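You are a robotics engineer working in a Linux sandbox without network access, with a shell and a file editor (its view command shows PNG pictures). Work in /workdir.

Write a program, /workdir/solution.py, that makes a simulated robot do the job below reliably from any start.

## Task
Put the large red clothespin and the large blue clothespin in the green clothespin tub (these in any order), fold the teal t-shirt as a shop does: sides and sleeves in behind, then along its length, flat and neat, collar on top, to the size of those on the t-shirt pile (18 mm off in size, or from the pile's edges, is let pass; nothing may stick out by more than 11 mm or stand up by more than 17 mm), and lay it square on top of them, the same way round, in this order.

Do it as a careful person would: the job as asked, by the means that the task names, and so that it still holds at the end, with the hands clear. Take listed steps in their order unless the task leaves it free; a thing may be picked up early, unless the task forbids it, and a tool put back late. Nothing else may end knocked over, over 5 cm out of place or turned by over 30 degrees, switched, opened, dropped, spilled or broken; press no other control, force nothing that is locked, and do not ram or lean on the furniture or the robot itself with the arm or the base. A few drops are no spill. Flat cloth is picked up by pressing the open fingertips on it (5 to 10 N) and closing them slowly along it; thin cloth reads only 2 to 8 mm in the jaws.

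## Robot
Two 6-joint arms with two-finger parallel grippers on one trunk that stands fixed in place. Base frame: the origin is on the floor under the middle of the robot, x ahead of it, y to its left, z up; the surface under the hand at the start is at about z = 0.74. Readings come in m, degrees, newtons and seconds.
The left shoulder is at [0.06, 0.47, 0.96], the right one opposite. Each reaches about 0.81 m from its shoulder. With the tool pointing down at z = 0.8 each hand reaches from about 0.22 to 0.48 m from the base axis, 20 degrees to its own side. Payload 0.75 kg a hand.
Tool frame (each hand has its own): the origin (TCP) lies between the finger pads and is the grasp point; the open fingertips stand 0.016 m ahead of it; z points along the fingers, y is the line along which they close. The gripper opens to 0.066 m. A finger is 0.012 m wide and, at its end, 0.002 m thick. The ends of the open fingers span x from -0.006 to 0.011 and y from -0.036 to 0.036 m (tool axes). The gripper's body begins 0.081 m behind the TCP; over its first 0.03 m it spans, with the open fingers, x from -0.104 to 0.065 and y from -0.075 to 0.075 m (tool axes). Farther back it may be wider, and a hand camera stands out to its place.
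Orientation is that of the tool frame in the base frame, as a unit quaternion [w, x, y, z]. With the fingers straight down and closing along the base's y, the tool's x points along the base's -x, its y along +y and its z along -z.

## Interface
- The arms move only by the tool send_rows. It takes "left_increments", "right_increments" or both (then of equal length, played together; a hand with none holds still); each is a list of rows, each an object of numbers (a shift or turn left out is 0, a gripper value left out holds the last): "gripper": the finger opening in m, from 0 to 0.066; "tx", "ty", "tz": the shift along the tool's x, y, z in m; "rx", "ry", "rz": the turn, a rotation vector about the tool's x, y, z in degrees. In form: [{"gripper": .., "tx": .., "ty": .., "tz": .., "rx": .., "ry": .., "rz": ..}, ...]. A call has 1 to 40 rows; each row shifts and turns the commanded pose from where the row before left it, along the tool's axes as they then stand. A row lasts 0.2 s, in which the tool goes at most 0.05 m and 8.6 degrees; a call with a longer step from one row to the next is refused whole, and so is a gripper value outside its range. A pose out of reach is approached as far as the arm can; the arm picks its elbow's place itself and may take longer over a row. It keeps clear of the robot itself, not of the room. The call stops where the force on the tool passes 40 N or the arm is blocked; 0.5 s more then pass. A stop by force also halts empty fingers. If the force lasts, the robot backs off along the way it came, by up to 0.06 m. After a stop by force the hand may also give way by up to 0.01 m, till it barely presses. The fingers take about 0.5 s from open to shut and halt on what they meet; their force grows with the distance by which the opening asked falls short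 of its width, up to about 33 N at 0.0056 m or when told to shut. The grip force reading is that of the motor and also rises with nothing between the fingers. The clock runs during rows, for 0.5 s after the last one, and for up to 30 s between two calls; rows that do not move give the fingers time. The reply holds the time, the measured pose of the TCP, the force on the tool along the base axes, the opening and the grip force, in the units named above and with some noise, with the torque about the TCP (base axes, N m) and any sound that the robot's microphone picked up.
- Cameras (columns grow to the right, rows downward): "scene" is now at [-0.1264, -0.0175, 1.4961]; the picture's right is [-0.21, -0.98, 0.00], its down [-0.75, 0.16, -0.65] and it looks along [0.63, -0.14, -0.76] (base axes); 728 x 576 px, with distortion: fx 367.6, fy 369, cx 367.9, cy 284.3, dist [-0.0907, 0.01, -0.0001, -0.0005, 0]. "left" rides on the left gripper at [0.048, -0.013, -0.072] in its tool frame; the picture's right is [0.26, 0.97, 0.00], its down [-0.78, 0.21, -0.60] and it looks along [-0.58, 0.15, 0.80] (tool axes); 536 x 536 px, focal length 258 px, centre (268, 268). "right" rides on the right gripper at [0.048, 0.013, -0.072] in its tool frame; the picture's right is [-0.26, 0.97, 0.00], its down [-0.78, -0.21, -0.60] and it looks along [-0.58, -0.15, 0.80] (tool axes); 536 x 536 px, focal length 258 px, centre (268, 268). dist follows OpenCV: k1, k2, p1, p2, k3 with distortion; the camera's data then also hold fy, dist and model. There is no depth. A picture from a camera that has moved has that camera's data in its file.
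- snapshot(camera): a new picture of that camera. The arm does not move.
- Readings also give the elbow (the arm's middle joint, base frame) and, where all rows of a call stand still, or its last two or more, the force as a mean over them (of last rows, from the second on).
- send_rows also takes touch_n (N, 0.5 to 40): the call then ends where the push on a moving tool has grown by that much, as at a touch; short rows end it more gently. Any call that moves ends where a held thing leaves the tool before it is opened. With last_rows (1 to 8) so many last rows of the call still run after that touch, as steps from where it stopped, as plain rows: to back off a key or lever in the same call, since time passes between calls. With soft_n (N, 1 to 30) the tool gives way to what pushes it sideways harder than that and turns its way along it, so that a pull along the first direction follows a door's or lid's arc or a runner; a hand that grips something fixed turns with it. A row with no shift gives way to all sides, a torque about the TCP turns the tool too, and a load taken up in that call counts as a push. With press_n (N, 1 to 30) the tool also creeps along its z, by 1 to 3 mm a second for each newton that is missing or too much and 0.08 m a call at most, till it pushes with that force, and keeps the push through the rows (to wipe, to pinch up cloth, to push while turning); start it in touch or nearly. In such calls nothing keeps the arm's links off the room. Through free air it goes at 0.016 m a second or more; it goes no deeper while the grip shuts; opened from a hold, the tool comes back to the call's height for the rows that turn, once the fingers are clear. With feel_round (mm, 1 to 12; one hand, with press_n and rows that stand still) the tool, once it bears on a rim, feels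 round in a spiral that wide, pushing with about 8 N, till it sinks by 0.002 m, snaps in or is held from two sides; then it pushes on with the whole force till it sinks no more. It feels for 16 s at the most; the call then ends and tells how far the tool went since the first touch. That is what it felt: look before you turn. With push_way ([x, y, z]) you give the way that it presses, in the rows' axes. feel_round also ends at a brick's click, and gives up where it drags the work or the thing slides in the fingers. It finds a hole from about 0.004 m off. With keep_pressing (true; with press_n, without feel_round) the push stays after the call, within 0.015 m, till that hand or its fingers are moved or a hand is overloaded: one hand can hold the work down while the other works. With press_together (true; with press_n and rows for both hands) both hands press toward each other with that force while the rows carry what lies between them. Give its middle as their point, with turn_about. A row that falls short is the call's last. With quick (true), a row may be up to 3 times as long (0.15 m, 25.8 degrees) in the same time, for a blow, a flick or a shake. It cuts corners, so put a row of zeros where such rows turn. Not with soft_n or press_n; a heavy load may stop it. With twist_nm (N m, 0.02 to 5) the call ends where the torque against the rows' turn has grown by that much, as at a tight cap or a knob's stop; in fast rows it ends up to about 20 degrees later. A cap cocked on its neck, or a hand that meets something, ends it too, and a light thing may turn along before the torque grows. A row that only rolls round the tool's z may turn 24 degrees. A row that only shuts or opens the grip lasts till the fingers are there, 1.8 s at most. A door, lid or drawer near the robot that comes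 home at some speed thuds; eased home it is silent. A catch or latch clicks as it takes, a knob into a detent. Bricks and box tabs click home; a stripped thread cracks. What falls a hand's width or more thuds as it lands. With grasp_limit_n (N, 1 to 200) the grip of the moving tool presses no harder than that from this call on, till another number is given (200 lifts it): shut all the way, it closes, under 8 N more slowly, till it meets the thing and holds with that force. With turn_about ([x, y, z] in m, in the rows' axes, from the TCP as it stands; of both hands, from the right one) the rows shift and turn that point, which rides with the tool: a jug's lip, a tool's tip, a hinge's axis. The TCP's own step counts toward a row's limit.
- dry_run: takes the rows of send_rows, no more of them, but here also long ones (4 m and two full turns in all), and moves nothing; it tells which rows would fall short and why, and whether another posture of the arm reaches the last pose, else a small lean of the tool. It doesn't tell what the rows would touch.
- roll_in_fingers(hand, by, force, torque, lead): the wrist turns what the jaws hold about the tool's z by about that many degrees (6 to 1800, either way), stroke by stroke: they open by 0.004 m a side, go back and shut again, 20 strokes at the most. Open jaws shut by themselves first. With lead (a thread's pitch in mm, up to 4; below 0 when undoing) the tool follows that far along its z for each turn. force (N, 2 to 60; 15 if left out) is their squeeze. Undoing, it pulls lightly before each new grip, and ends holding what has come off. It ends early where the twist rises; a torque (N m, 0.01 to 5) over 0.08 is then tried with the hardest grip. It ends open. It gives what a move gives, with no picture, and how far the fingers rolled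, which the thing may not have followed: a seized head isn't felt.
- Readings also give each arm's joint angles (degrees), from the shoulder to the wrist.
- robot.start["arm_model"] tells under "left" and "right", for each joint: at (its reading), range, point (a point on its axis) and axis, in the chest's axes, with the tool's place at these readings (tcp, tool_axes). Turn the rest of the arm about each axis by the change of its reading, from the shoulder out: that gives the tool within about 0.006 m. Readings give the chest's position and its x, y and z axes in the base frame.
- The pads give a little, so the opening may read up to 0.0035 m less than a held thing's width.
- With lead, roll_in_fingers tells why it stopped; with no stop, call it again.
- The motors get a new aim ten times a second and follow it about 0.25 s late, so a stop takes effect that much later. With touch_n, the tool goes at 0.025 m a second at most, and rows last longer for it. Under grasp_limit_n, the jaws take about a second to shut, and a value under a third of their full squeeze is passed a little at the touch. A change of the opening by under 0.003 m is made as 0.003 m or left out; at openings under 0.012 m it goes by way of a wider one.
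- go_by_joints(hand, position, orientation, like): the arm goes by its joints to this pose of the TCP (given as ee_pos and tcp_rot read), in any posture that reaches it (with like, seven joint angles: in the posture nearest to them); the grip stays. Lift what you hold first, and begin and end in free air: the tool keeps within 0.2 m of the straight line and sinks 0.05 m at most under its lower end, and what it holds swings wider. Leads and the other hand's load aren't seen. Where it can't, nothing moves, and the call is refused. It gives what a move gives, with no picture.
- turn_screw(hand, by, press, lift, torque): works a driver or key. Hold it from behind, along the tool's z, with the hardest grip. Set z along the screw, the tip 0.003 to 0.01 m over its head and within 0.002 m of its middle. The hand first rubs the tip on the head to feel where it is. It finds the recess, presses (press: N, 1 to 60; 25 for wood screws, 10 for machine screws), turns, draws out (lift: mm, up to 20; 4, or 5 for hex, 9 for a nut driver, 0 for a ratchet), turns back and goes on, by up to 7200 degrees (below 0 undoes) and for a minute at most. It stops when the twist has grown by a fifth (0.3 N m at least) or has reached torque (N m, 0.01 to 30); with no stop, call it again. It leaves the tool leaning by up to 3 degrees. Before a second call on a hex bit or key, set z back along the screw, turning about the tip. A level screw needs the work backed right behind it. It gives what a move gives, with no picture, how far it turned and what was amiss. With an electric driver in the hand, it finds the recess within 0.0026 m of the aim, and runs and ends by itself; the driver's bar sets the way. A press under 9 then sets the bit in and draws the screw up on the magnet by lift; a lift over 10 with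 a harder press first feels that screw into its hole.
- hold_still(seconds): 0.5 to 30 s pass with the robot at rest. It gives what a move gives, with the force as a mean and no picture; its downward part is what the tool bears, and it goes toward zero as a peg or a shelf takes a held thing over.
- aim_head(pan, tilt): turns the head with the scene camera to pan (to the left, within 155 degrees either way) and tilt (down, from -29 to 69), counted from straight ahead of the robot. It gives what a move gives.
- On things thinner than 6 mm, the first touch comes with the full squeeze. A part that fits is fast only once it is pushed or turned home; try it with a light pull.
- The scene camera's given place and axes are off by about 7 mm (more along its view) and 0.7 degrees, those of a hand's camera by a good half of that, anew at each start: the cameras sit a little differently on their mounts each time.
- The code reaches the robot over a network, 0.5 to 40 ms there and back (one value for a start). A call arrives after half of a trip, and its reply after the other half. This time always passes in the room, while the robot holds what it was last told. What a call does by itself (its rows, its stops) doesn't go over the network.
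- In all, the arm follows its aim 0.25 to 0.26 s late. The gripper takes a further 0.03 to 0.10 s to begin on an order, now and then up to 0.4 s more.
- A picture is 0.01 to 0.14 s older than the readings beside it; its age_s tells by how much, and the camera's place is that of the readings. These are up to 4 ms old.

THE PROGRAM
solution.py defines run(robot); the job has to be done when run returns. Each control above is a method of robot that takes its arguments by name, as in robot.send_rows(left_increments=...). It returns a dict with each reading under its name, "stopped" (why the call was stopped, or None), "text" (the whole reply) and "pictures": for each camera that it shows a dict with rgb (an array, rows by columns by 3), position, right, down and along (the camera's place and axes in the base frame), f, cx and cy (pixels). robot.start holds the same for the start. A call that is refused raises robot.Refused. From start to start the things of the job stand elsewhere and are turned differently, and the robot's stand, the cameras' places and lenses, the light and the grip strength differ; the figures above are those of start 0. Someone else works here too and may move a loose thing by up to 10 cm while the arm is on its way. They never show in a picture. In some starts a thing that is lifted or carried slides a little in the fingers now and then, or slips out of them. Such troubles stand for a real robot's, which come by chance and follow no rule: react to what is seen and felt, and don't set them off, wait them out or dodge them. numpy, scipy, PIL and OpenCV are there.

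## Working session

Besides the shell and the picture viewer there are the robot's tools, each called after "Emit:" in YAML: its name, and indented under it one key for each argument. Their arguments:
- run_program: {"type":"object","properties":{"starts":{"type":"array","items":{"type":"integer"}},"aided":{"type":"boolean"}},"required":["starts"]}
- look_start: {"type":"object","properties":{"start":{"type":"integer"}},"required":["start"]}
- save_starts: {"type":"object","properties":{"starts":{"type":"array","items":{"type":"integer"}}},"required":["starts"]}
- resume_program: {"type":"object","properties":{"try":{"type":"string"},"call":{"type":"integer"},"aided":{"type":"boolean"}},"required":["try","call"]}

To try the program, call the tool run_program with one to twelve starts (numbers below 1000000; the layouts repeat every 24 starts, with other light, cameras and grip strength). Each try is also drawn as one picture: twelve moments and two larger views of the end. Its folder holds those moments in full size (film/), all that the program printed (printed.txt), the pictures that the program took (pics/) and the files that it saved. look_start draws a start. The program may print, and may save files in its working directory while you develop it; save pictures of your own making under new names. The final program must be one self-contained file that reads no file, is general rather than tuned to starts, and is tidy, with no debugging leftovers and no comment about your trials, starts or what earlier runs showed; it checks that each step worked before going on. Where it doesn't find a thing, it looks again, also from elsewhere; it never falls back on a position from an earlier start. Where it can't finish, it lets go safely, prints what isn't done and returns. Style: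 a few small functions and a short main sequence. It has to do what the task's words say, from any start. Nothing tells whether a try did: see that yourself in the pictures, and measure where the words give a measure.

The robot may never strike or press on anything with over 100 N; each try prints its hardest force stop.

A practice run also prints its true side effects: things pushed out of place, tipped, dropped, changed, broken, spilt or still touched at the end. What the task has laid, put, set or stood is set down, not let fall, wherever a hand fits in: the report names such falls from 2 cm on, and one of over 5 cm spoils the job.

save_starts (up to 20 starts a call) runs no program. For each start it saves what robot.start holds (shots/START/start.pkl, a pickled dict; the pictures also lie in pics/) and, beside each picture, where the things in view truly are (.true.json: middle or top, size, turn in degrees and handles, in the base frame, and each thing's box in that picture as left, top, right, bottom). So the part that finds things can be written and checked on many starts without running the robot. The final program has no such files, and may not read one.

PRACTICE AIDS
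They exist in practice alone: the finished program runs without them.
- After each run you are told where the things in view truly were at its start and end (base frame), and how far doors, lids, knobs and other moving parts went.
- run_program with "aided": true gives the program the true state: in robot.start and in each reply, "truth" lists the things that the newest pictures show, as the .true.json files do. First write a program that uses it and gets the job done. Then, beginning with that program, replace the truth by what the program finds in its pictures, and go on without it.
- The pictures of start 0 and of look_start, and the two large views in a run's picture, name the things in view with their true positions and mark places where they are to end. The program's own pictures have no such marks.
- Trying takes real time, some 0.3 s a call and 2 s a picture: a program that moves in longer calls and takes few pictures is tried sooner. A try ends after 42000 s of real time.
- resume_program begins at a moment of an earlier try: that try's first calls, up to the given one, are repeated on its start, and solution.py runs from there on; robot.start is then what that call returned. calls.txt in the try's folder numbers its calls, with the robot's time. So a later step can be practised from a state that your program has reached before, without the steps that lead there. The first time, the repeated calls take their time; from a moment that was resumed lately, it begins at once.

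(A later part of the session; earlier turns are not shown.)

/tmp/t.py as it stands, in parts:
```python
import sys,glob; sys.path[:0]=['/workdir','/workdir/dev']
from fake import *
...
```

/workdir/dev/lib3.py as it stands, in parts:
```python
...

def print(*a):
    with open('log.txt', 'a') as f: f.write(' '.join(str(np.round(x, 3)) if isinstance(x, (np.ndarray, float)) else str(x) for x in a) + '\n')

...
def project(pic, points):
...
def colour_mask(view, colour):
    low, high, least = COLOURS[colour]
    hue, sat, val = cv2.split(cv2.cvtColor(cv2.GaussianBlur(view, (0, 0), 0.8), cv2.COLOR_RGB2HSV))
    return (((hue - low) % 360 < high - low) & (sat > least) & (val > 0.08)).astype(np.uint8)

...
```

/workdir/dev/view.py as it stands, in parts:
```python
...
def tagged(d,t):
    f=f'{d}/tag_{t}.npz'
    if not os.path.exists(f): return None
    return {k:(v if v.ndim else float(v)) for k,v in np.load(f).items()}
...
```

View /tmp/m.png

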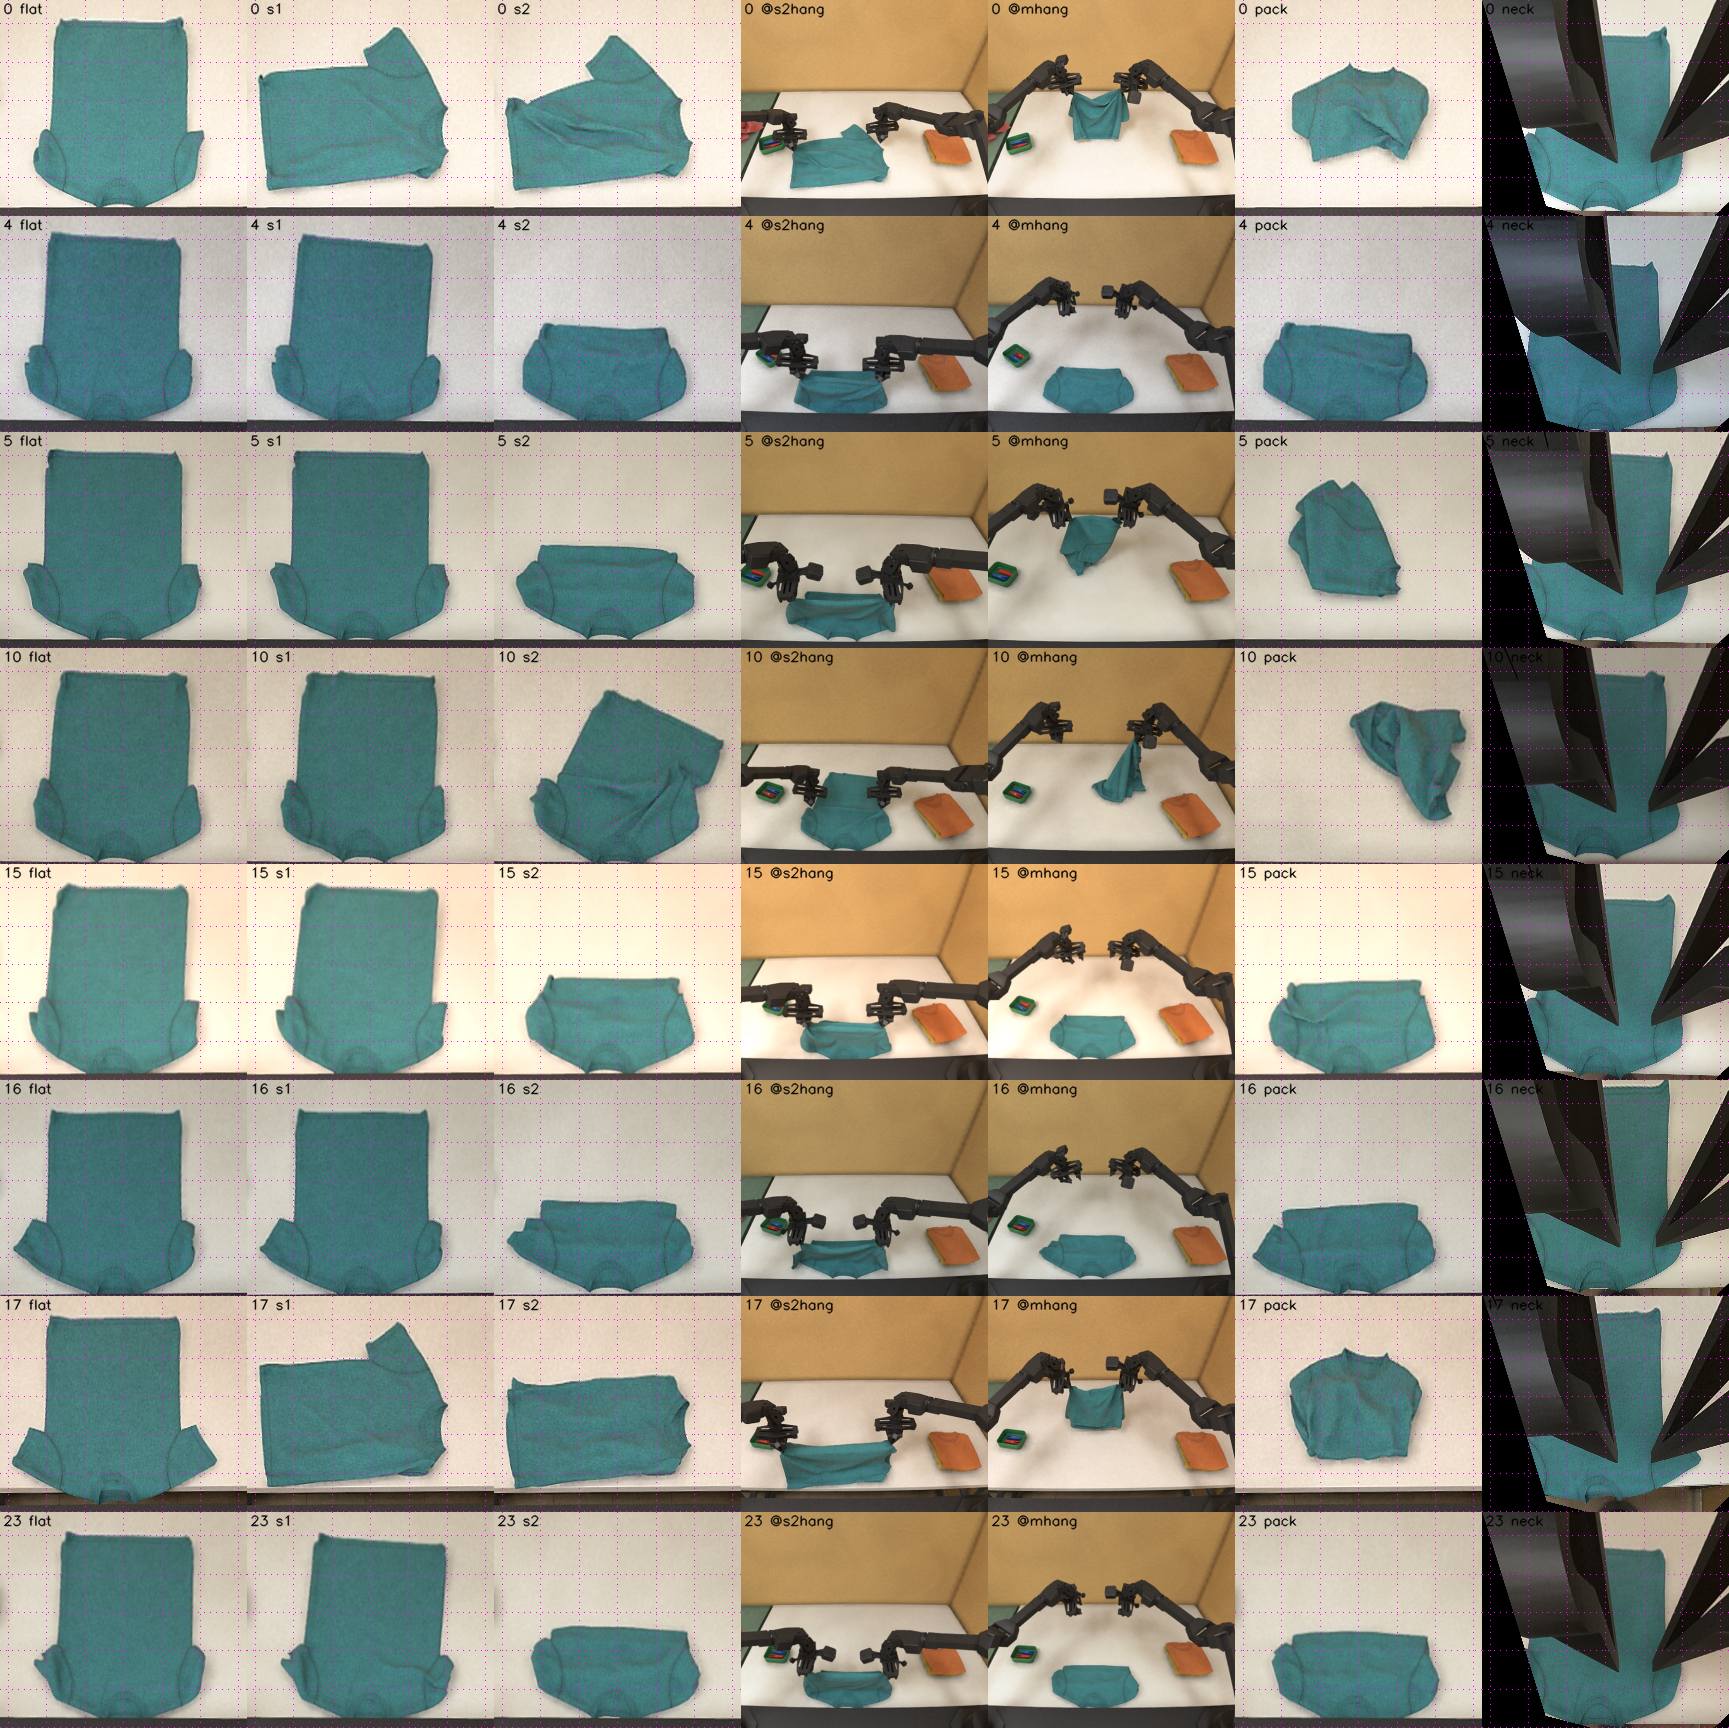

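```bash
cd /workdir; COLS=7 python3 dev/view.py 014 0,4,5,7,10,1,16,6 flat,R,@Bl,@Br,@Bhang,B,A 0.2 0.78 -0.4 0.3 0.0028; for s in 0 4 5 7 10 1 16; do echo == $s; grep -E 'fix|pinched B' runs/014_start$s/log.txt; sed -n '/pinched B/,/snap scene B /p' runs/014_start$s/log.txt | cut -c1-200 | sed -n '2,6p;/!!/p'; done; sed -n '/snap scene heap/,/snap scene R/p' runs/014_start6/log.txt | cut -c1-220 | head -50
```

```text
== 0
fix [-0.002  0.007  0.   ] front 0.226
pinched B [0.0043, 0.0042]
#46 t=101.2 r=1320 l [0.677 0.159 1.163] [-90  58 -30] err=[-3 -1 -7] F=[-14.8, 5.2, -5.6] w=0.0038
#46 t=101.2 r=1320 r [ 0.679 -0.272  1.166] [90 50 17] err=[-1  4 -4] F=[-6.6, -1.3, -3.7] w=0.0038
#47 snap scene Bhang own=[[0.709, 0.166, 1.12], [0.674, 0.158, 0.892], [0.703, -0.21, 0.79], [0.728, -0.211, 1.025]] neck=[0.704, -0.3, 1.054] open=0.14 top=1.167 {}
#48 t=105.4 r=1428 l [0.298 0.16  0.768] [-90   0   0] err=[ 3  0 -4] F=[5.7, -6.0, -3.9] w=0.0036
#48 t=105.4 r=1428 r [ 0.297 -0.272  0.772] [90  0  0] err=[2 4 0] F=[5.7, 3.0, -1.7] w=0.004
== 4
fix [-0.011 -0.005  0.   ] front 0.23
pinched B [0.0032, 0.0022]
#46 t=107.8 r=1280 l [0.677 0.157 1.168] [  0  58 -30] err=[-3 -3 -2] F=[-11.8, 4.9, -4.1] w=0.0026
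#46 t=107.8 r=1280 r [ 0.677 -0.264  1.166] [-20  51  18] err=[-3 -1 -3] F=[-14.5, -4.0, -6.1] w=0.0022
#47 snap scene Bhang own=[[0.693, 0.153, 1.134], [0.7, 0.125, 0.865], [0.654, -0.217, 0.795], [0.729, -0.211, 1.002]] neck=[0.688, -0.28, 1.066] open=0.21 top=1.177 {}
#48 t=112.0 r=1382 l [0.298 0.162 0.769] [0 0 0] err=[ 3  2 -3] F=[4.8, -5.8, -5.3] w=0.0026
#48 t=112.0 r=1382 r [ 0.301 -0.26   0.777] [-20   0   1] err=[6 3 5] F=[4.9, 1.5, 0.1] w=0.0022
== 5
fix [-0.005 -0.01   0.   ] front 0.224
pinched B [0.0031, 0.0048]
#46 t=105.8 r=1271 l [0.679 0.157 1.164] [-90  58 -29] err=[-1 -3 -6] F=[-16.6, 7.4, -8.0] w=0.0026
#46 t=105.8 r=1271 r [ 0.679 -0.277  1.169] [90 51 17] err=[-1  0 -1] F=[-11.3, -2.1, -4.7] w=0.0042
#47 snap scene Bhang own=[[0.71, 0.155, 1.112], [0.731, 0.101, 0.866], [0.684, -0.216, 0.802], [0.735, -0.208, 1.02]] neck=[0.683, -0.311, 1.069] open=0.19 top=1.164 {}
#48 t=110.0 r=1363 l [0.299 0.162 0.767] [-90   0   1] err=[ 4  2 -5] F=[6.0, -6.5, -5.7] w=0.0026
#48 t=110.0 r=1363 r [ 0.299 -0.274  0.774] [90  0  1] err=[4 3 2] F=[5.7, 2.7, -4.1] w=0.0042
== 7
fix [-0.004 -0.001  0.   ] front 0.258
pinched B [0.0019, 0.003]
#46 t=100.8 r=1264 l [0.674 0.157 1.166] [-90  58 -30] err=[-6 -3 -4] F=[-17.5, 7.6, -7.4] w=0.0019
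#46 t=100.8 r=1264 r [ 0.678 -0.279  1.167] [90 51 16] err=[-2  1 -3] F=[-8.3, -1.0, -3.3] w=0.003
#47 snap scene Bhang own=[[0.708, 0.146, 1.093], [0.705, 0.112, 0.884], [0.66, -0.195, 0.8], [0.733, -0.226, 1.035]] neck=[0.676, -0.312, 1.051] open=0.19 top=1.168 {}
#48 t=105.0 r=1371 l [0.295 0.161 0.768] [-90   0   0] err=[ 0  1 -5] F=[5.8, -6.6, -5.6] w=0.0019
#48 t=105.0 r=1371 r [ 0.299 -0.276  0.772] [90  0  1] err=[4 4 0] F=[4.7, 2.2, -0.8] w=0.003
== 10
fix [0.011 0.007 0.   ] front 0.204
pinched B [0.0037, 0.0031]
#45 t=102.2 r=1257 l [0.679 0.156 1.167] [  0  58 -29] err=[-1 -4 -3] F=[3.7, -2.8, 3.3] w=0.0027
#45 t=102.2 r=1257 r [ 0.677 -0.263  1.167] [-20  51  18] err=[-3  4 -3] F=[4.3, 2.0, 4.6] w=0.0024
#46 snap scene Bhang own=[[0.704, 0.149, 1.127], [0.708, 0.115, 0.86], [0.656, -0.234, 0.786], [0.746, -0.227, 1.02]] neck=[0.668, -0.286, 1.064] open=0.21 top=1.169 {}
#47 t=106.4 r=1343 l [0.299 0.165 0.768] [0 0 1] err=[ 4  5 -4] F=[5.2, -4.9, -4.3] w=0.0027
#47 t=106.4 r=1343 r [ 0.297 -0.263  0.774] [-20   0   1] err=[2 4 2] F=[5.2, 3.5, -2.4] w=0.0024
== 1
fix [-0.02  -0.002  0.   ] front 0.242
pinched B [0.0036, 0.0014]
#46 t=98.7 r=1182 l [0.506 0.179 0.837] [ 1 -1  0] err=[-174   19 -333] F=[6.5, -4.5, -1.1] w=0.0029
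#46 t=98.7 r=1182 r [ 0.526 -0.255  0.839] [-19  -1   0] err=[-154   16 -331] F=[-0.7, 0.0, 0.2] w=0.0
   !! stopped in row 4 (right hand): the held thing left the tool; the commanded pose is now the measured one
   !! stopped in row 4 (right hand): the held thing left the tool; the commanded pose is now the measured one
#47 snap scene Bhang own=[[0.538, 0.203, 0.804], [0.266, 0.181, 0.752], [0.356, -0.172, 0.741], [0.67, -0.13, 0.743]] neck=[0.451, -0.271, 0.742] open=0.83 top=0.832 {}
#48 t=103.7 r=1295 l [0.3   0.161 0.77 ] [0 0 1] err=[ 5  1 -2] F=[4.5, -5.5, -4.6] w=0.0029
== 16
fix [0.015 0.002 0.   ] front 0.208
pinched B [0.0035, 0.0041]
#50 t=104.8 r=1317 l [0.484 0.193 0.837] [ 3 -1  0] err=[-196   33 -333] F=[5.1, -3.5, -1.1] w=0.0029
#50 t=104.8 r=1317 r [ 0.524 -0.229  0.838] [-18  -1   0] err=[-156   28 -332] F=[4.0, 3.1, 0.6] w=0.0
   !! stopped in row 4 (right hand): the held thing left the tool; the commanded pose is now the measured one
   !! stopped in row 4 (right hand): the held thing left the tool; the commanded pose is now the measured one
#51 snap scene Bhang own=[[0.527, 0.217, 0.81], [0.243, 0.179, 0.753], [0.334, -0.17, 0.744], [0.693, -0.115, 0.746]] neck=[0.456, -0.263, 0.742] open=0.86 top=0.834 {}
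#52 t=110.0 r=1441 l [0.299 0.162 0.77 ] [0 0 0] err=[ 4  2 -2] F=[4.9, -4.0, -3.6] w=0.0029
#11 snap scene heap own=[[0.551, -0.24, 0.743], [0.489, -0.244, 0.741], [0.513, -0.059, 0.741], [0.599, -0.261, 0.745]] neck=[0.605, -0.229, 0.742] open=0.22 top=0.819 {}
#12 t=34.4 r=43 l [ 0.51  -0.061  0.78 ] [-49  24 -28] err=[0 1 1] F=[-9.1, 12.0, 2.9] w=0.041
#13 t=36.8 r=100 l [ 0.513 -0.07   0.765] [-50  25 -30] err=[ 4 -7 16] F=[-0.8, 1.0, 8.4] w=0.0046
pinched None [0.0046]
#14 t=41.9 r=238 l [0.422 0.031 1.376] [-50  51 -61] err=[ 2  1 -4] F=[-6.8, 10.3, -14.4] w=0.0046
#14 t=41.9 r=238 r [ 0.449 -0.15   0.902] [90  0 80] err=[-1  0  2] F=[-4.8, -1.7, 3.3] w=0.0661
#15 snap scene hang own=[[0.382, 0.0, 0.907], [0.512, 0.02, 1.091], [0.438, 0.018, 1.354], [0.446, -0.041, 0.911]] neck=[0.52, 0.047, 1.145] open=0.1 top=1.385 {}
#16 snap right hangb
#17 t=44.5 r=309 r [ 0.446 -0.036  0.924] [89  0 79] err=[ -3   0 -11] F=[-0.5, 0.0, -0.7] w=0.0023
d 0.457
#18 t=47.7 r=400 l [0.679 0.226 1.167] [-22  53 -22] err=[-1 -3 -3] F=[-17.3, 6.5, -9.5] w=0.0042
#18 t=47.7 r=400 r [ 0.675 -0.226  1.164] [21 53 22] err=[-5  3 -6] F=[-14.0, -6.0, -8.2] w=0.0023
#19 snap scene stretch own=[[0.686, -0.145, 0.845], [0.719, 0.18, 0.869], [0.689, 0.22, 1.141], [0.68, -0.225, 1.154]] neck=[0.741, -0.003, 1.037] open=0.2 top=1.193 {}
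#20 t=51.2 r=501 l [0.295 0.228 0.786] [-46   0   0] err=[ 5 -1  1] F=[6.4, -5.6, -4.7] w=0.0042
#20 t=51.2 r=501 r [ 0.296 -0.228  0.783] [46  0  0] err=[ 6  1 -2] F=[4.4, 3.6, -3.1] w=0.0023
#21 t=52.1 r=526 l [0.293 0.228 0.787] [-46   0   0] err=[ 3 -1 -1] F=[4.6, -2.6, -4.2] w=0.0403
#21 t=52.1 r=526 r [ 0.295 -0.228  0.786] [46  0  0] err=[ 5  1 -2] F=[4.4, 3.9, -4.4] w=0.0399
#22 t=54.6 r=545 l [0.326 0.496 0.993] [ 0 -1 -1] err=[-4 -4 -7] F=[-1.8, -1.3, -4.7] w=0.0403
#22 t=54.6 r=545 r [ 0.328 -0.5    0.994] [0 0 1] err=[-2  0 -6] F=[-2.3, 0.4, -2.9] w=0.0399
#23 snap scene lay1 own=[[0.608, -0.127, 0.742], [0.563, 0.209, 0.752], [0.303, 0.255, 0.741], [0.308, -0.242, 0.745]] neck=[0.433, 0.01, 0.75] open=0.64 top=0.775 {}
#24 t=58.0 r=552 l [0.56  0.196 0.778] [-28  -1   0] err=[-1  0  2] F=[-14.6, 7.6, 2.6] w=0.0403
#24 t=58.0 r=552 r [ 0.6   -0.119  0.784] [33 15 10] err=[1 0 6] F=[0.7, 0.7, 2.9] w=0.0399
#25 t=60.4 r=603 l [0.566 0.188 0.758] [-28   1  -1] err=[ 3 -8 12] F=[9.6, -7.0, 9.2] w=0.0038
#25 t=60.4 r=603 r [ 0.602 -0.114  0.759] [33 16 11] err=[ 4  5 11] F=[-2.1, -2.0, 7.2] w=0.0042
pinched None [0.0038, 0.0042]
half 0.159
#26 t=65.2 r=712 l [0.202 0.157 1.272] [-66  15 -32] err=[ 2 -2  2] F=[3.8, -5.4, 8.3] w=0.0038
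#26 t=65.2 r=712 r [ 0.198 -0.159  1.267] [66 15 32] err=[-2  0 -3] F=[2.6, 6.6, 5.9] w=0.0027
#27 t=69.7 r=814 l [0.684 0.152 0.766] [-27  32 -16] err=[-6 -7  1] F=[-15.6, 6.3, 5.9] w=0.0038
#27 t=69.7 r=814 r [ 0.692 -0.154  0.767] [26 32 16] err=[2 5 2] F=[-0.8, 0.8, 1.5] w=0.0027
#28 t=70.6 r=833 l [0.686 0.154 0.766] [-26  32 -16] err=[-4 -5 -2] F=[-16.9, 9.3, 4.6] w=0.0296
#28 t=70.6 r=833 r [ 0.689 -0.155  0.759] [26 32 16] err=[-1  3 -9] F=[13.0, 7.3, -2.5] w=0.03
#29 t=73.9 r=856 l [0.334 0.494 0.997] [ 0  0 -1] err=[ 4 -6 -3] F=[6.4, 0.4, 1.1] w=0.0296
#29 t=73.9 r=856 r [ 0.33  -0.496  1.   ] [0 0 1] err=[0 4 0] F=[6.3, 0.7, 1.0] w=0.03
#30 snap scene flat own=[[0.701, -0.167, 0.742], [0.695, 0.158, 0.75], [0.328, 0.256, 0.748], [0.329, -0.262, 0.75]] neck=[0.246, -0.002, 0.716] open=0.97 top=0.759 {}
frame [ 0.71  -0.006 -0.   ] 177.37 0.168 0.483
#31 t=78.2 r=863 l [0.682 0.15  0.777] [-27  35 -18] err=[-3 -1 -2] F=[-14.5, 8.3, 3.4] w=0.0388
#31 t=78.2 r=863 r [0.301 0.152 0.781] [69  9 23] err=[ 6 -1  2] F=[-0.6, -2.4, 3.0] w=0.0388
#32 snap left None
offset 16 -1 0.865
#33 snap right None
offset -7 3 0.969
#34 t=79.7 r=893 l [0.703 0.142 0.774] [-27  37 -20] err=[ 1 -9 24] F=[-10.5, 4.5, 9.5] w=0.022
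#34 t=79.7 r=893 r [0.293 0.16  0.762] [69 10 24] err=[ 8  2 13] F=[-3.2, -12.7, 10.2] w=0.022
   !! left hand out of reach, approached as far as the arm can: row 5 (row 5: joint 2 at its end (1 is at the shoulder); short by 0.003 m and 0.0 degrees)
#35 t=80.9 r=915 l [0.702 0.145 0.766] [-27  38 -19] err=[ 0 -6 16] F=[-3.4, 1.8, 9.7] w=0.0
#35 t=80.9 r=915 r [0.293 0.162 0.762] [69 10 25] err=[ 9  5 13] F=[5.1, 8.1, 14.0] w=0.0053
   !! left hand out of reach, approached as far as the arm can: row 1 (row 1: joint 2 at its end (1 is at the shoulder); short by 0.017 m and 1.0 degrees)
pinched None [0.0, 0.0053]
#36 t=89.5 r=1112 l [0.276 0.196 0.757] [19 -1  1] err=[ -2   6 -11] F=[4.1, -4.4, -3.6] w=0.0
```

View /tmp/m.png

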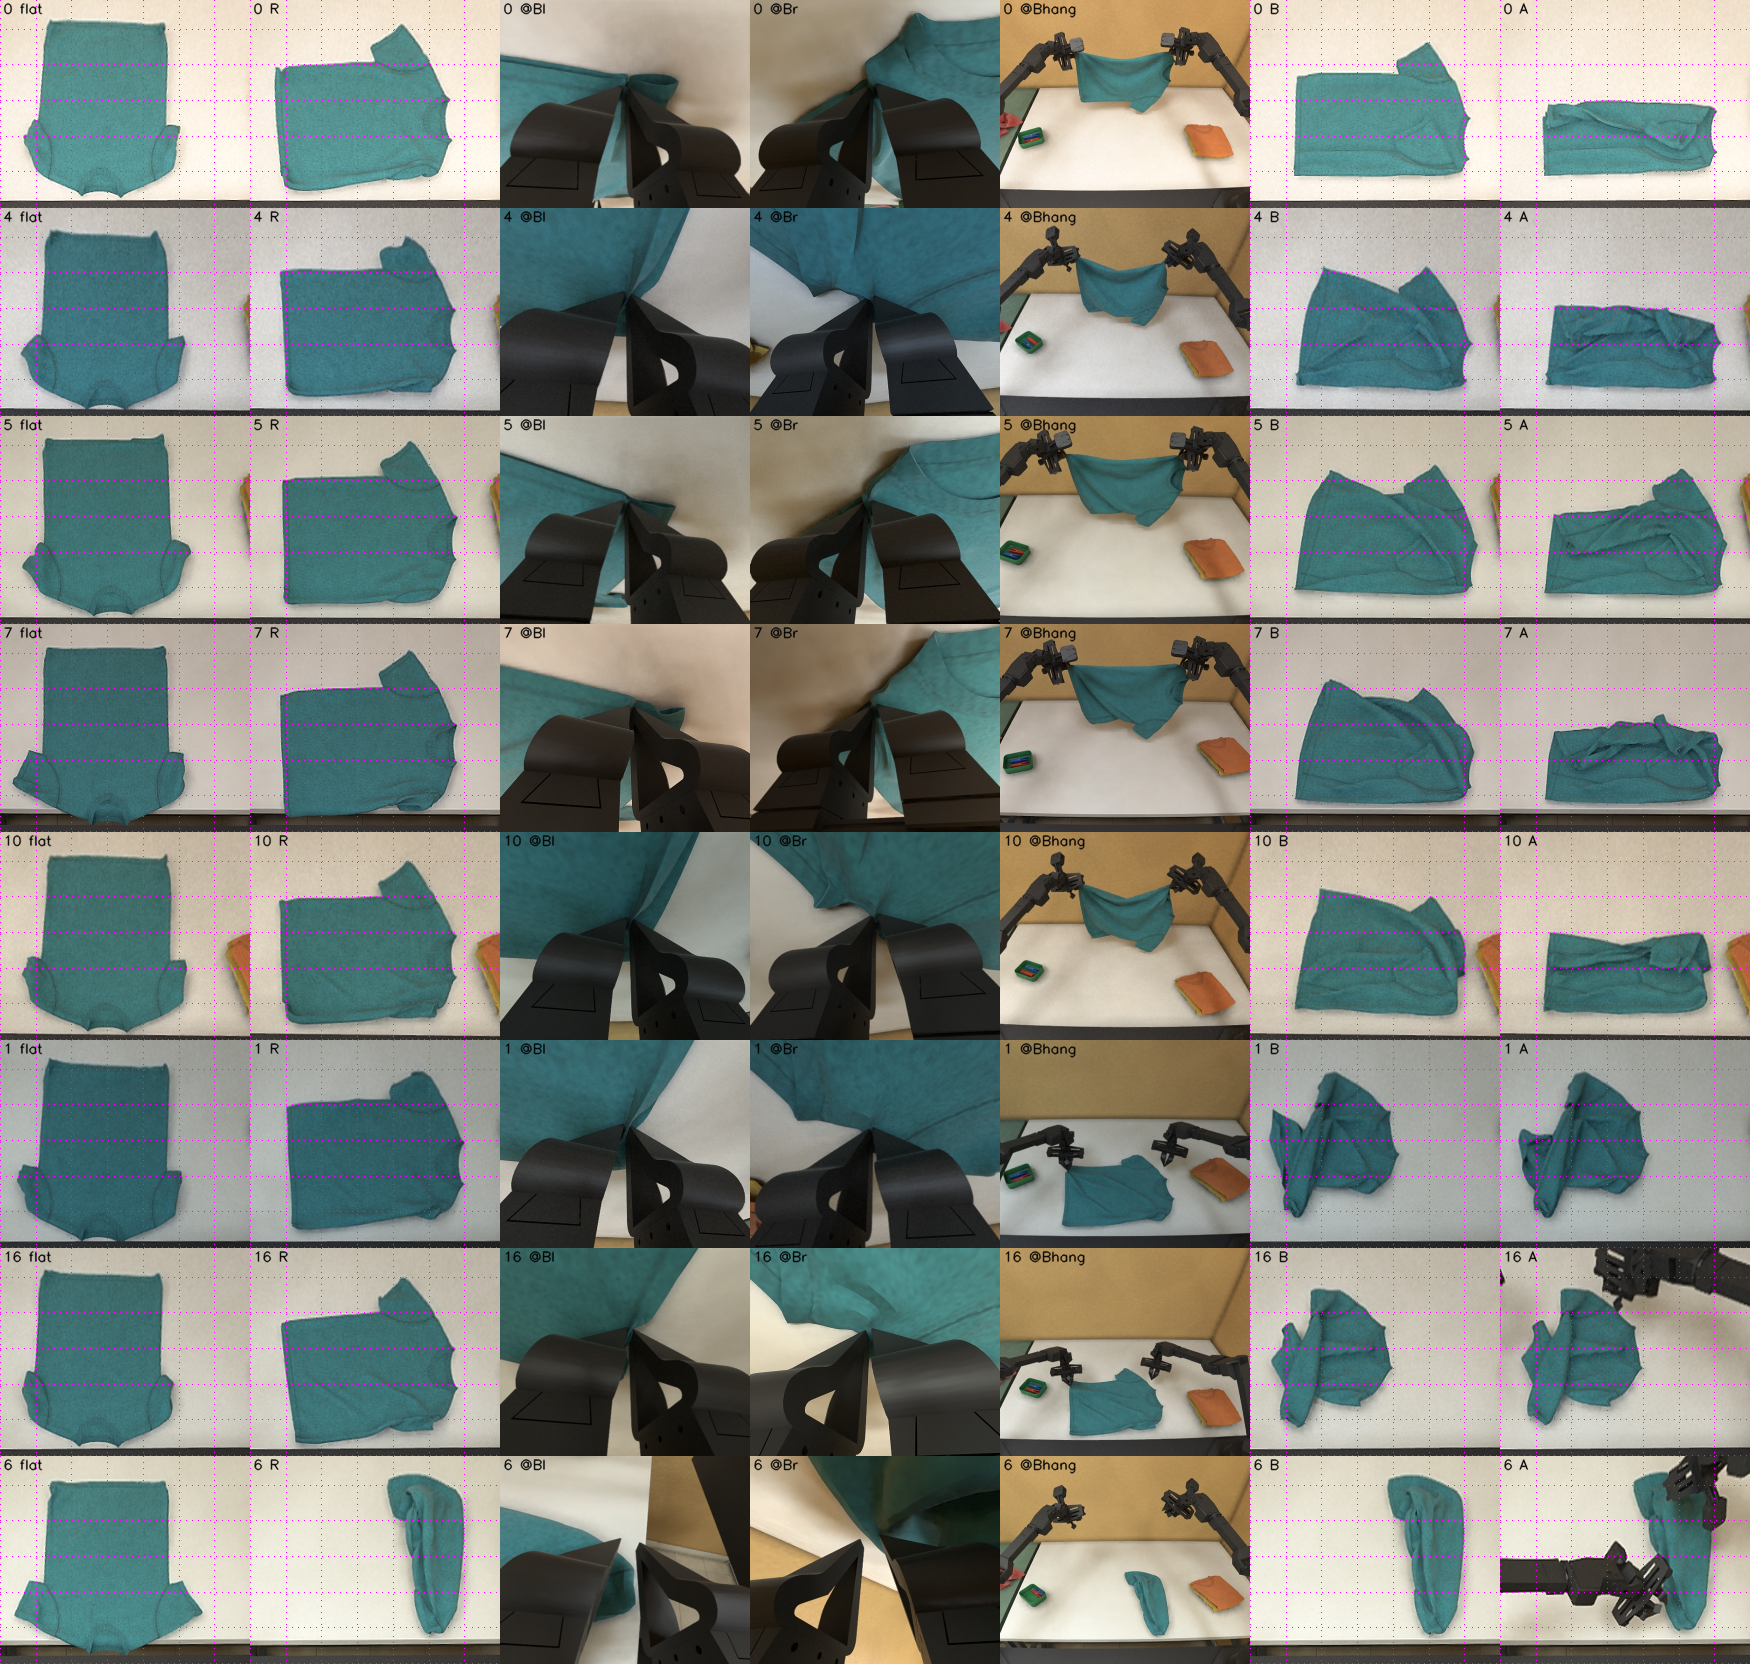

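```bash
cd /workdir; cat dev/cam.py; cat dev/fake.py; cat /tmp/t.py; cat > /tmp/s.py <<'E'
import sys,re; sys.path.insert(0,'/workdir/dev')
exec(open('/workdir/dev/lib3.py').read().replace('def print(','def _print('))
from view import tagged
ims=[]
for s in (0,3,15,17,23,4,5,7,10):
    d=f'/workdir/runs/014_start{s}'; pic=tagged(d,'Bhang')
    Y,Z=np.meshgrid(np.arange(0.3,-0.4,-0.002),np.arange(1.25,0.74,-0.002))
    uv=project(pic,np.dstack([np.full(Y.shape,0.69),Y,Z])).astype(np.float32)
    v=cv2.remap(pic['rgb'],uv[...,0],uv[...,1],cv2.INTER_LINEAR); m=colour_mask(v.astype(np.float32)/pic['white'],'teal')
    log=open(d+'/log.txt').read()
    print(s,[round(Z[m[:,k].argmax(),0],3) for k in range(80,290,25)],re.search(r'pinched B.*',log)[0], re.findall(r'offset (\S+ \S+)',log)[2:4], re.search(r'collar.*',log)[0])
    cv2.putText(v,str(s),(5,20),0,0.6,(0,0,0),2); ims.append(v[:,:,::-1])
    ims.append(cv2.resize(tagged(d,'Bl')['rgb'][130:400,100:470],(v.shape[1],v.shape[0]))[:,:,::-1])
cv2.imwrite('/tmp/m.png',np.vstack([np.hstack(ims[k:k+6]) for k in range(0,18,6)]))
E
python3 /tmp/s.py
```

```text
import json, cv2, numpy as np
def load(path):
    path=path[:-4] if path.endswith('.png') else path
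    d=json.load(open(path+'.json'))
    p={k:(np.array(v) if isinstance(v,list) else v) for k,v in d.items()}
    p['rgb']=cv2.imread(path+'.png')[:,:,::-1].copy()
    return p
def project(p, X):
    d=np.asarray(X,float)-p['position']
    z=d@p['along']; x=(d@p['right'])/z; y=(d@p['down'])/z
    k=p.get('dist',np.zeros(5)); r2=x*x+y*y; s=1+k[0]*r2+k[1]*r2*r2+k[4]*r2**3
    xd=x*s+2*k[2]*x*y+k[3]*(r2+2*x*x); yd=y*s+k[2]*(r2+2*y*y)+2*k[3]*x*y
    return np.stack([p['cx']+p['f']*xd,p['cy']+p.get('fy',p['f'])*yd],-1)
def ortho(p, z=0.74, x0=0.1,x1=0.95,y0=-0.95,y1=0.55,res=0.0015):
    xs=np.arange(x1,x0,-res); ys=np.arange(y1,y0,-res)
    X,Y=np.meshgrid(xs,ys,indexing='ij')
    P=np.stack([X,Y,np.full_like(X,z)],-1)
    uv=project(p,P).astype(np.float32)
    uv[((P-p['position'])@p['along'])<0.02]=-10
    return cv2.remap(p['rgb'],uv[...,0],uv[...,1],cv2.INTER_CUBIC)
def grid(im,x1=0.95,y1=0.55,res=0.0015):
    im=im.copy()
    for x in np.arange(-1,1.01,0.1):
        r=int(round((x1-x)/res)); c=int(round((y1-x)/res))
        if 0<=r<im.shape[0]: im[r,::4]=(255,0,255); cv2.putText(im,f'{x:.1f}',(2,r-2),0,0.4,(255,0,255),1)
        if 0<=c<im.shape[1]: im[::4,c]=(255,0,255); cv2.putText(im,f'{x:.1f}',(c+2,12),0,0.4,(255,0,255),1)
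    return im
"""Run solution.py against a kinematic stand-in that replays given pictures."""
import sys, pickle, json, os, numpy as np
sys.path.insert(0,'/workdir/dev'); from cam import load
from scipy.spatial.transform import Rotation as Rot
class Fake:
    class Refused(Exception): pass
    def __init__(s,n,pics):
        s.start=pickle.load(open(f'/workdir/shots/{n}/start.pkl','rb')); s.truth=json.load(open(f'/workdir/shots/{n}/pics/000_scene.true.json'))['things']
        s.start['truth']=s.truth; s.r=dict(s.start); s.pics=pics; s.rows=0; s.tag=None
    def aim_head(s,**k): return s.r
    def send_rows(s,**k):
        s.r=dict(s.r); s.r['stopped']=None; s.r['text']=''
        for h in ('left','right'):
            rows=k.get(h+'_increments',[]); assert len(rows)<=40
            p=np.array(s.r[h+'_ee_pos'],float); R=Rot.from_quat(np.roll(s.r[h+'_tcp_rot'],-1))
            for row in rows:
                t=[row.get(a,0) for a in ('tx','ty','tz')]; w=[row.get(a,0) for a in ('rx','ry','rz')]
                assert np.linalg.norm(t)<=0.05 and np.linalg.norm(w)<=8.6,(t,w)
                p=p+R.apply(t); R=R*Rot.from_rotvec(w,degrees=True)
                if 'gripper' in row: assert 0<=row['gripper']<=0.066; s.r[h+'_grip_width']=max(row['gripper'],0.004)
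                sh=np.array([0.06,0.47 if h=='left' else -0.47,0.96]); d=np.linalg.norm(p-R.apply([0,0,0.2])-sh)
                if d>0.596: print('FAR',h,np.round(p,3),round(d,3))
                w=p-R.apply([0,0,0.2])-sh; yw=np.degrees(np.arctan2(w[1],w[0])); el=np.degrees(np.arcsin(w[2]/d)-np.arccos(min((d*d-0.0035)/(0.6*d),1)))
                F=Rot.from_euler('ZY',[yw,-(90+el)],degrees=True)*Rot.from_matrix(np.diag([-1.,1,-1])); q=(F.inv()*R).as_euler('ZYZ',degrees=True)
                if abs(q[0])>110 or q[1]<12 or q[1]>122 or abs(q[2])>165: print('WRIST',h,np.round(p,3),np.round(q),'t',s.r['t'])
                body=p+R.apply([[x,y,-0.081] for x in (-0.104,0.065) for y in (-0.075,0.075)])
                if body[:,2].min()<0.742: print('LOW',h,np.round(p,3),round(body[:,2].min(),3))
                if ((body[:,0]<0.17)&(body[:,2]<0.835)).any(): print('PLATE',h,np.round(p,3))
            s.r[h+'_ee_pos']=list(p); s.r[h+'_tcp_rot']=list(np.roll(R.as_quat(),1))
        s.rows+=max(len(v) for a,v in k.items() if a.endswith('increments')); s.r['t']=round(s.r['t']+0.5+0.2*max(len(v) for a,v in k.items() if a.endswith('increments')),1)
        return s.r
    def snapshot(s,camera):
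        tag=sys._getframe(2).f_locals.get('tag')
        p,tr=s.pics(camera,tag)
        return {'pictures':{camera:p},'truth':tr or s.truth}
import sys,glob; sys.path[:0]=['/workdir','/workdir/dev']
from fake import *
from view import tagged
import solution, cv2
S=solution
S.offset=lambda *a: np.zeros(3)
base=tagged('/workdir/runs/013_start0','flat')
def synth(poly,pile=None):
    p=dict(base); im=np.zeros_like(p['rgb']); im[:]=p['white'].astype(np.uint8)
    uv=S.project(p,np.c_[poly,np.full(len(poly),0.745)]); cv2.fillPoly(im,[(uv*16).astype(np.int32)],(70,150,150),shift=4)
    if pile is not None:
        q=np.array([pile+S.unit(5)[:2]*a*0.122+S.unit(95)[:2]*b*0.107 for a,b in ((1,1),(1,-1),(-1,-1),(-1,1))])
        cv2.fillPoly(im,[(S.project(p,np.c_[q,np.full(4,0.78)])*16).astype(np.int32)],(225,115,50),shift=4)
    p['rgb']=im; return p
half=[(0,0.172),(0.26,0.172),(0.255,0.2),(0.36,0.25),(0.415,0.165),(0.447,0.1075),(0.48,0.055),(0.466,0.02)]
sh=np.array(half+[(u,-v) for u,v in half[::-1]])
def pics(cam,tag):
    tr=None; pile=np.array([0.42,-0.45]); poly=np.array([[0.9,0],[0.91,0],[0.9,0.01]])
    if tag=='hang': tr=[dict(name='teal t',own_corners=[[0.343,0.081,0.894],[0.433,0.05,1.08],[0.42,-0.013,1.372],[0.435,0.0,0.894]],neck=[0,0,0],lies_open=0,top_z=0)]
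    elif tag=='lay1': tr=[dict(name='teal t',own_corners=[[0.56,0.19,0.74],[0.62,-0.13,0.74],[0.42,-0.013,1.372],[0.435,0.0,0.894]],neck=[0.3,0,0],lies_open=0,top_z=0)]
    elif tag=='Hapex': tr=[dict(name='teal t',own_corners=[],neck=[0.39,-0.04,0],lies_open=0,top_z=0)]
    elif tag not in ('start','heap'): tr=[dict(name='x')]
    if tag=='flat': poly=np.c_[0.71-sh[:,0],sh[:,1]]
    if tag=='R': poly=np.c_[0.27+0.17+np.maximum(sh[:,1],-0.172),0.205-sh[:,0]]
    if tag=='B': poly=np.c_[0.285+0.1075+np.maximum(sh[:,1],-0.1075),0.18-sh[:,0]]
    if tag=='A': poly=np.c_[0.285+0.1075+np.clip(sh[:,1],-0.1075,0.1075),0.18-sh[:,0]]
    if tag in('H','pack','Hapex','p1'): poly=np.c_[0.285+0.1075+np.clip(sh[:,1],-0.1075,0.1075),0.43-np.maximum(sh[:,0],0.236)]
    if tag=='p1': pile=np.array([0.395,-0.2])
    if tag=='start': return tagged(f'/workdir/runs/013_start{N}','start'),None
    return synth(poly,pile),tr
for N,k in ((0,0),(1,6),(4,11)):
    S.STARTS=[-1]*12; S.STARTS[k]=N
    R=Fake(N,pics); solution.run(R); print(N,R.r['t'])
0 [np.float64(1.162), np.float64(1.148), np.float64(1.138), np.float64(1.128), np.float64(1.124), np.float64(1.13), np.float64(1.142), np.float64(1.156), np.float64(1.158)] pinched B [0.0043, 0.0042] ['1 1', '4 -5'] collar [ 0.501 -0.253  0.   ] [ 0.389 -0.259  0.   ] 0.112 0.001
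3 [np.float64(1.15), np.float64(1.148), np.float64(1.144), np.float64(1.142), np.float64(1.142), np.float64(1.144), np.float64(1.146), np.float64(1.154), np.float64(1.158)] pinched B [0.0029, 0.0066] ['1 0', '0 4'] collar [ 0.527 -0.247  0.   ] [ 0.412 -0.259  0.   ] 0.115 0.004
15 [np.float64(1.168), np.float64(1.16), np.float64(1.15), np.float64(1.142), np.float64(1.136), np.float64(1.146), np.float64(1.158), np.float64(1.17), np.float64(1.178)] pinched B [0.0049, 0.0049] ['-1 6', '-3 3'] collar [ 0.508 -0.253  0.   ] [ 0.398 -0.265  0.   ] 0.111 0.009
17 [np.float64(1.158), np.float64(1.154), np.float64(1.15), np.float64(1.148), np.float64(1.148), np.float64(1.15), np.float64(1.152), np.float64(1.156), np.float64(1.158)] pinched B [0.0037, 0.0031] ['-1 -7', '-5 0'] collar [ 0.496 -0.285  0.   ] [ 0.385 -0.281  0.   ] 0.111 -0.001
23 [np.float64(1.162), np.float64(1.152), np.float64(1.14), np.float64(1.134), np.float64(1.134), np.float64(1.138), np.float64(1.144), np.float64(1.154), np.float64(1.126)] pinched B [0.0038, 0.0032] ['-1 1', '3 -5'] collar [ 0.507 -0.261  0.   ] [ 0.396 -0.263  0.   ] 0.111 -0.008
4 [np.float64(1.154), np.float64(1.154), np.float64(1.132), np.float64(1.112), np.float64(1.1), np.float64(1.11), np.float64(1.12), np.float64(1.134), np.float64(1.146)] pinched B [0.0032, 0.0022] ['0 1', '3 -8'] collar [ 0.493 -0.269  0.   ] [ 0.382 -0.272  0.   ] 0.111 0.013
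5 [np.float64(1.164), np.float64(1.16), np.float64(1.15), np.float64(1.142), np.float64(1.138), np.float64(1.142), np.float64(1.146), np.float64(1.152), np.float64(1.16)] pinched B [0.0031, 0.0048] ['1 1', '-2 7'] collar [ 0.493 -0.275  0.   ] [ 0.38  -0.273  0.   ] 0.113 -0.012
7 [np.float64(1.158), np.float64(1.156), np.float64(1.152), np.float64(1.15), np.float64(1.152), np.float64(1.152), np.float64(1.154), np.float64(1.16), np.float64(1.164)] pinched B [0.0019, 0.003] ['0 -5', '-2 2'] collar [ 0.494 -0.275  0.   ] [ 0.394 -0.275  0.   ] 0.1 -0.004
10 [np.float64(1.126), np.float64(1.156), np.float64(1.138), np.float64(1.118), np.float64(1.1), np.float64(1.106), np.float64(1.124), np.float64(1.142), np.float64(1.166)] pinched B [0.0037, 0.0031] ['-1 1', '-1 3'] collar [ 0.489 -0.273  0.   ] [ 0.374 -0.273  0.   ] 0.115 0.009
```

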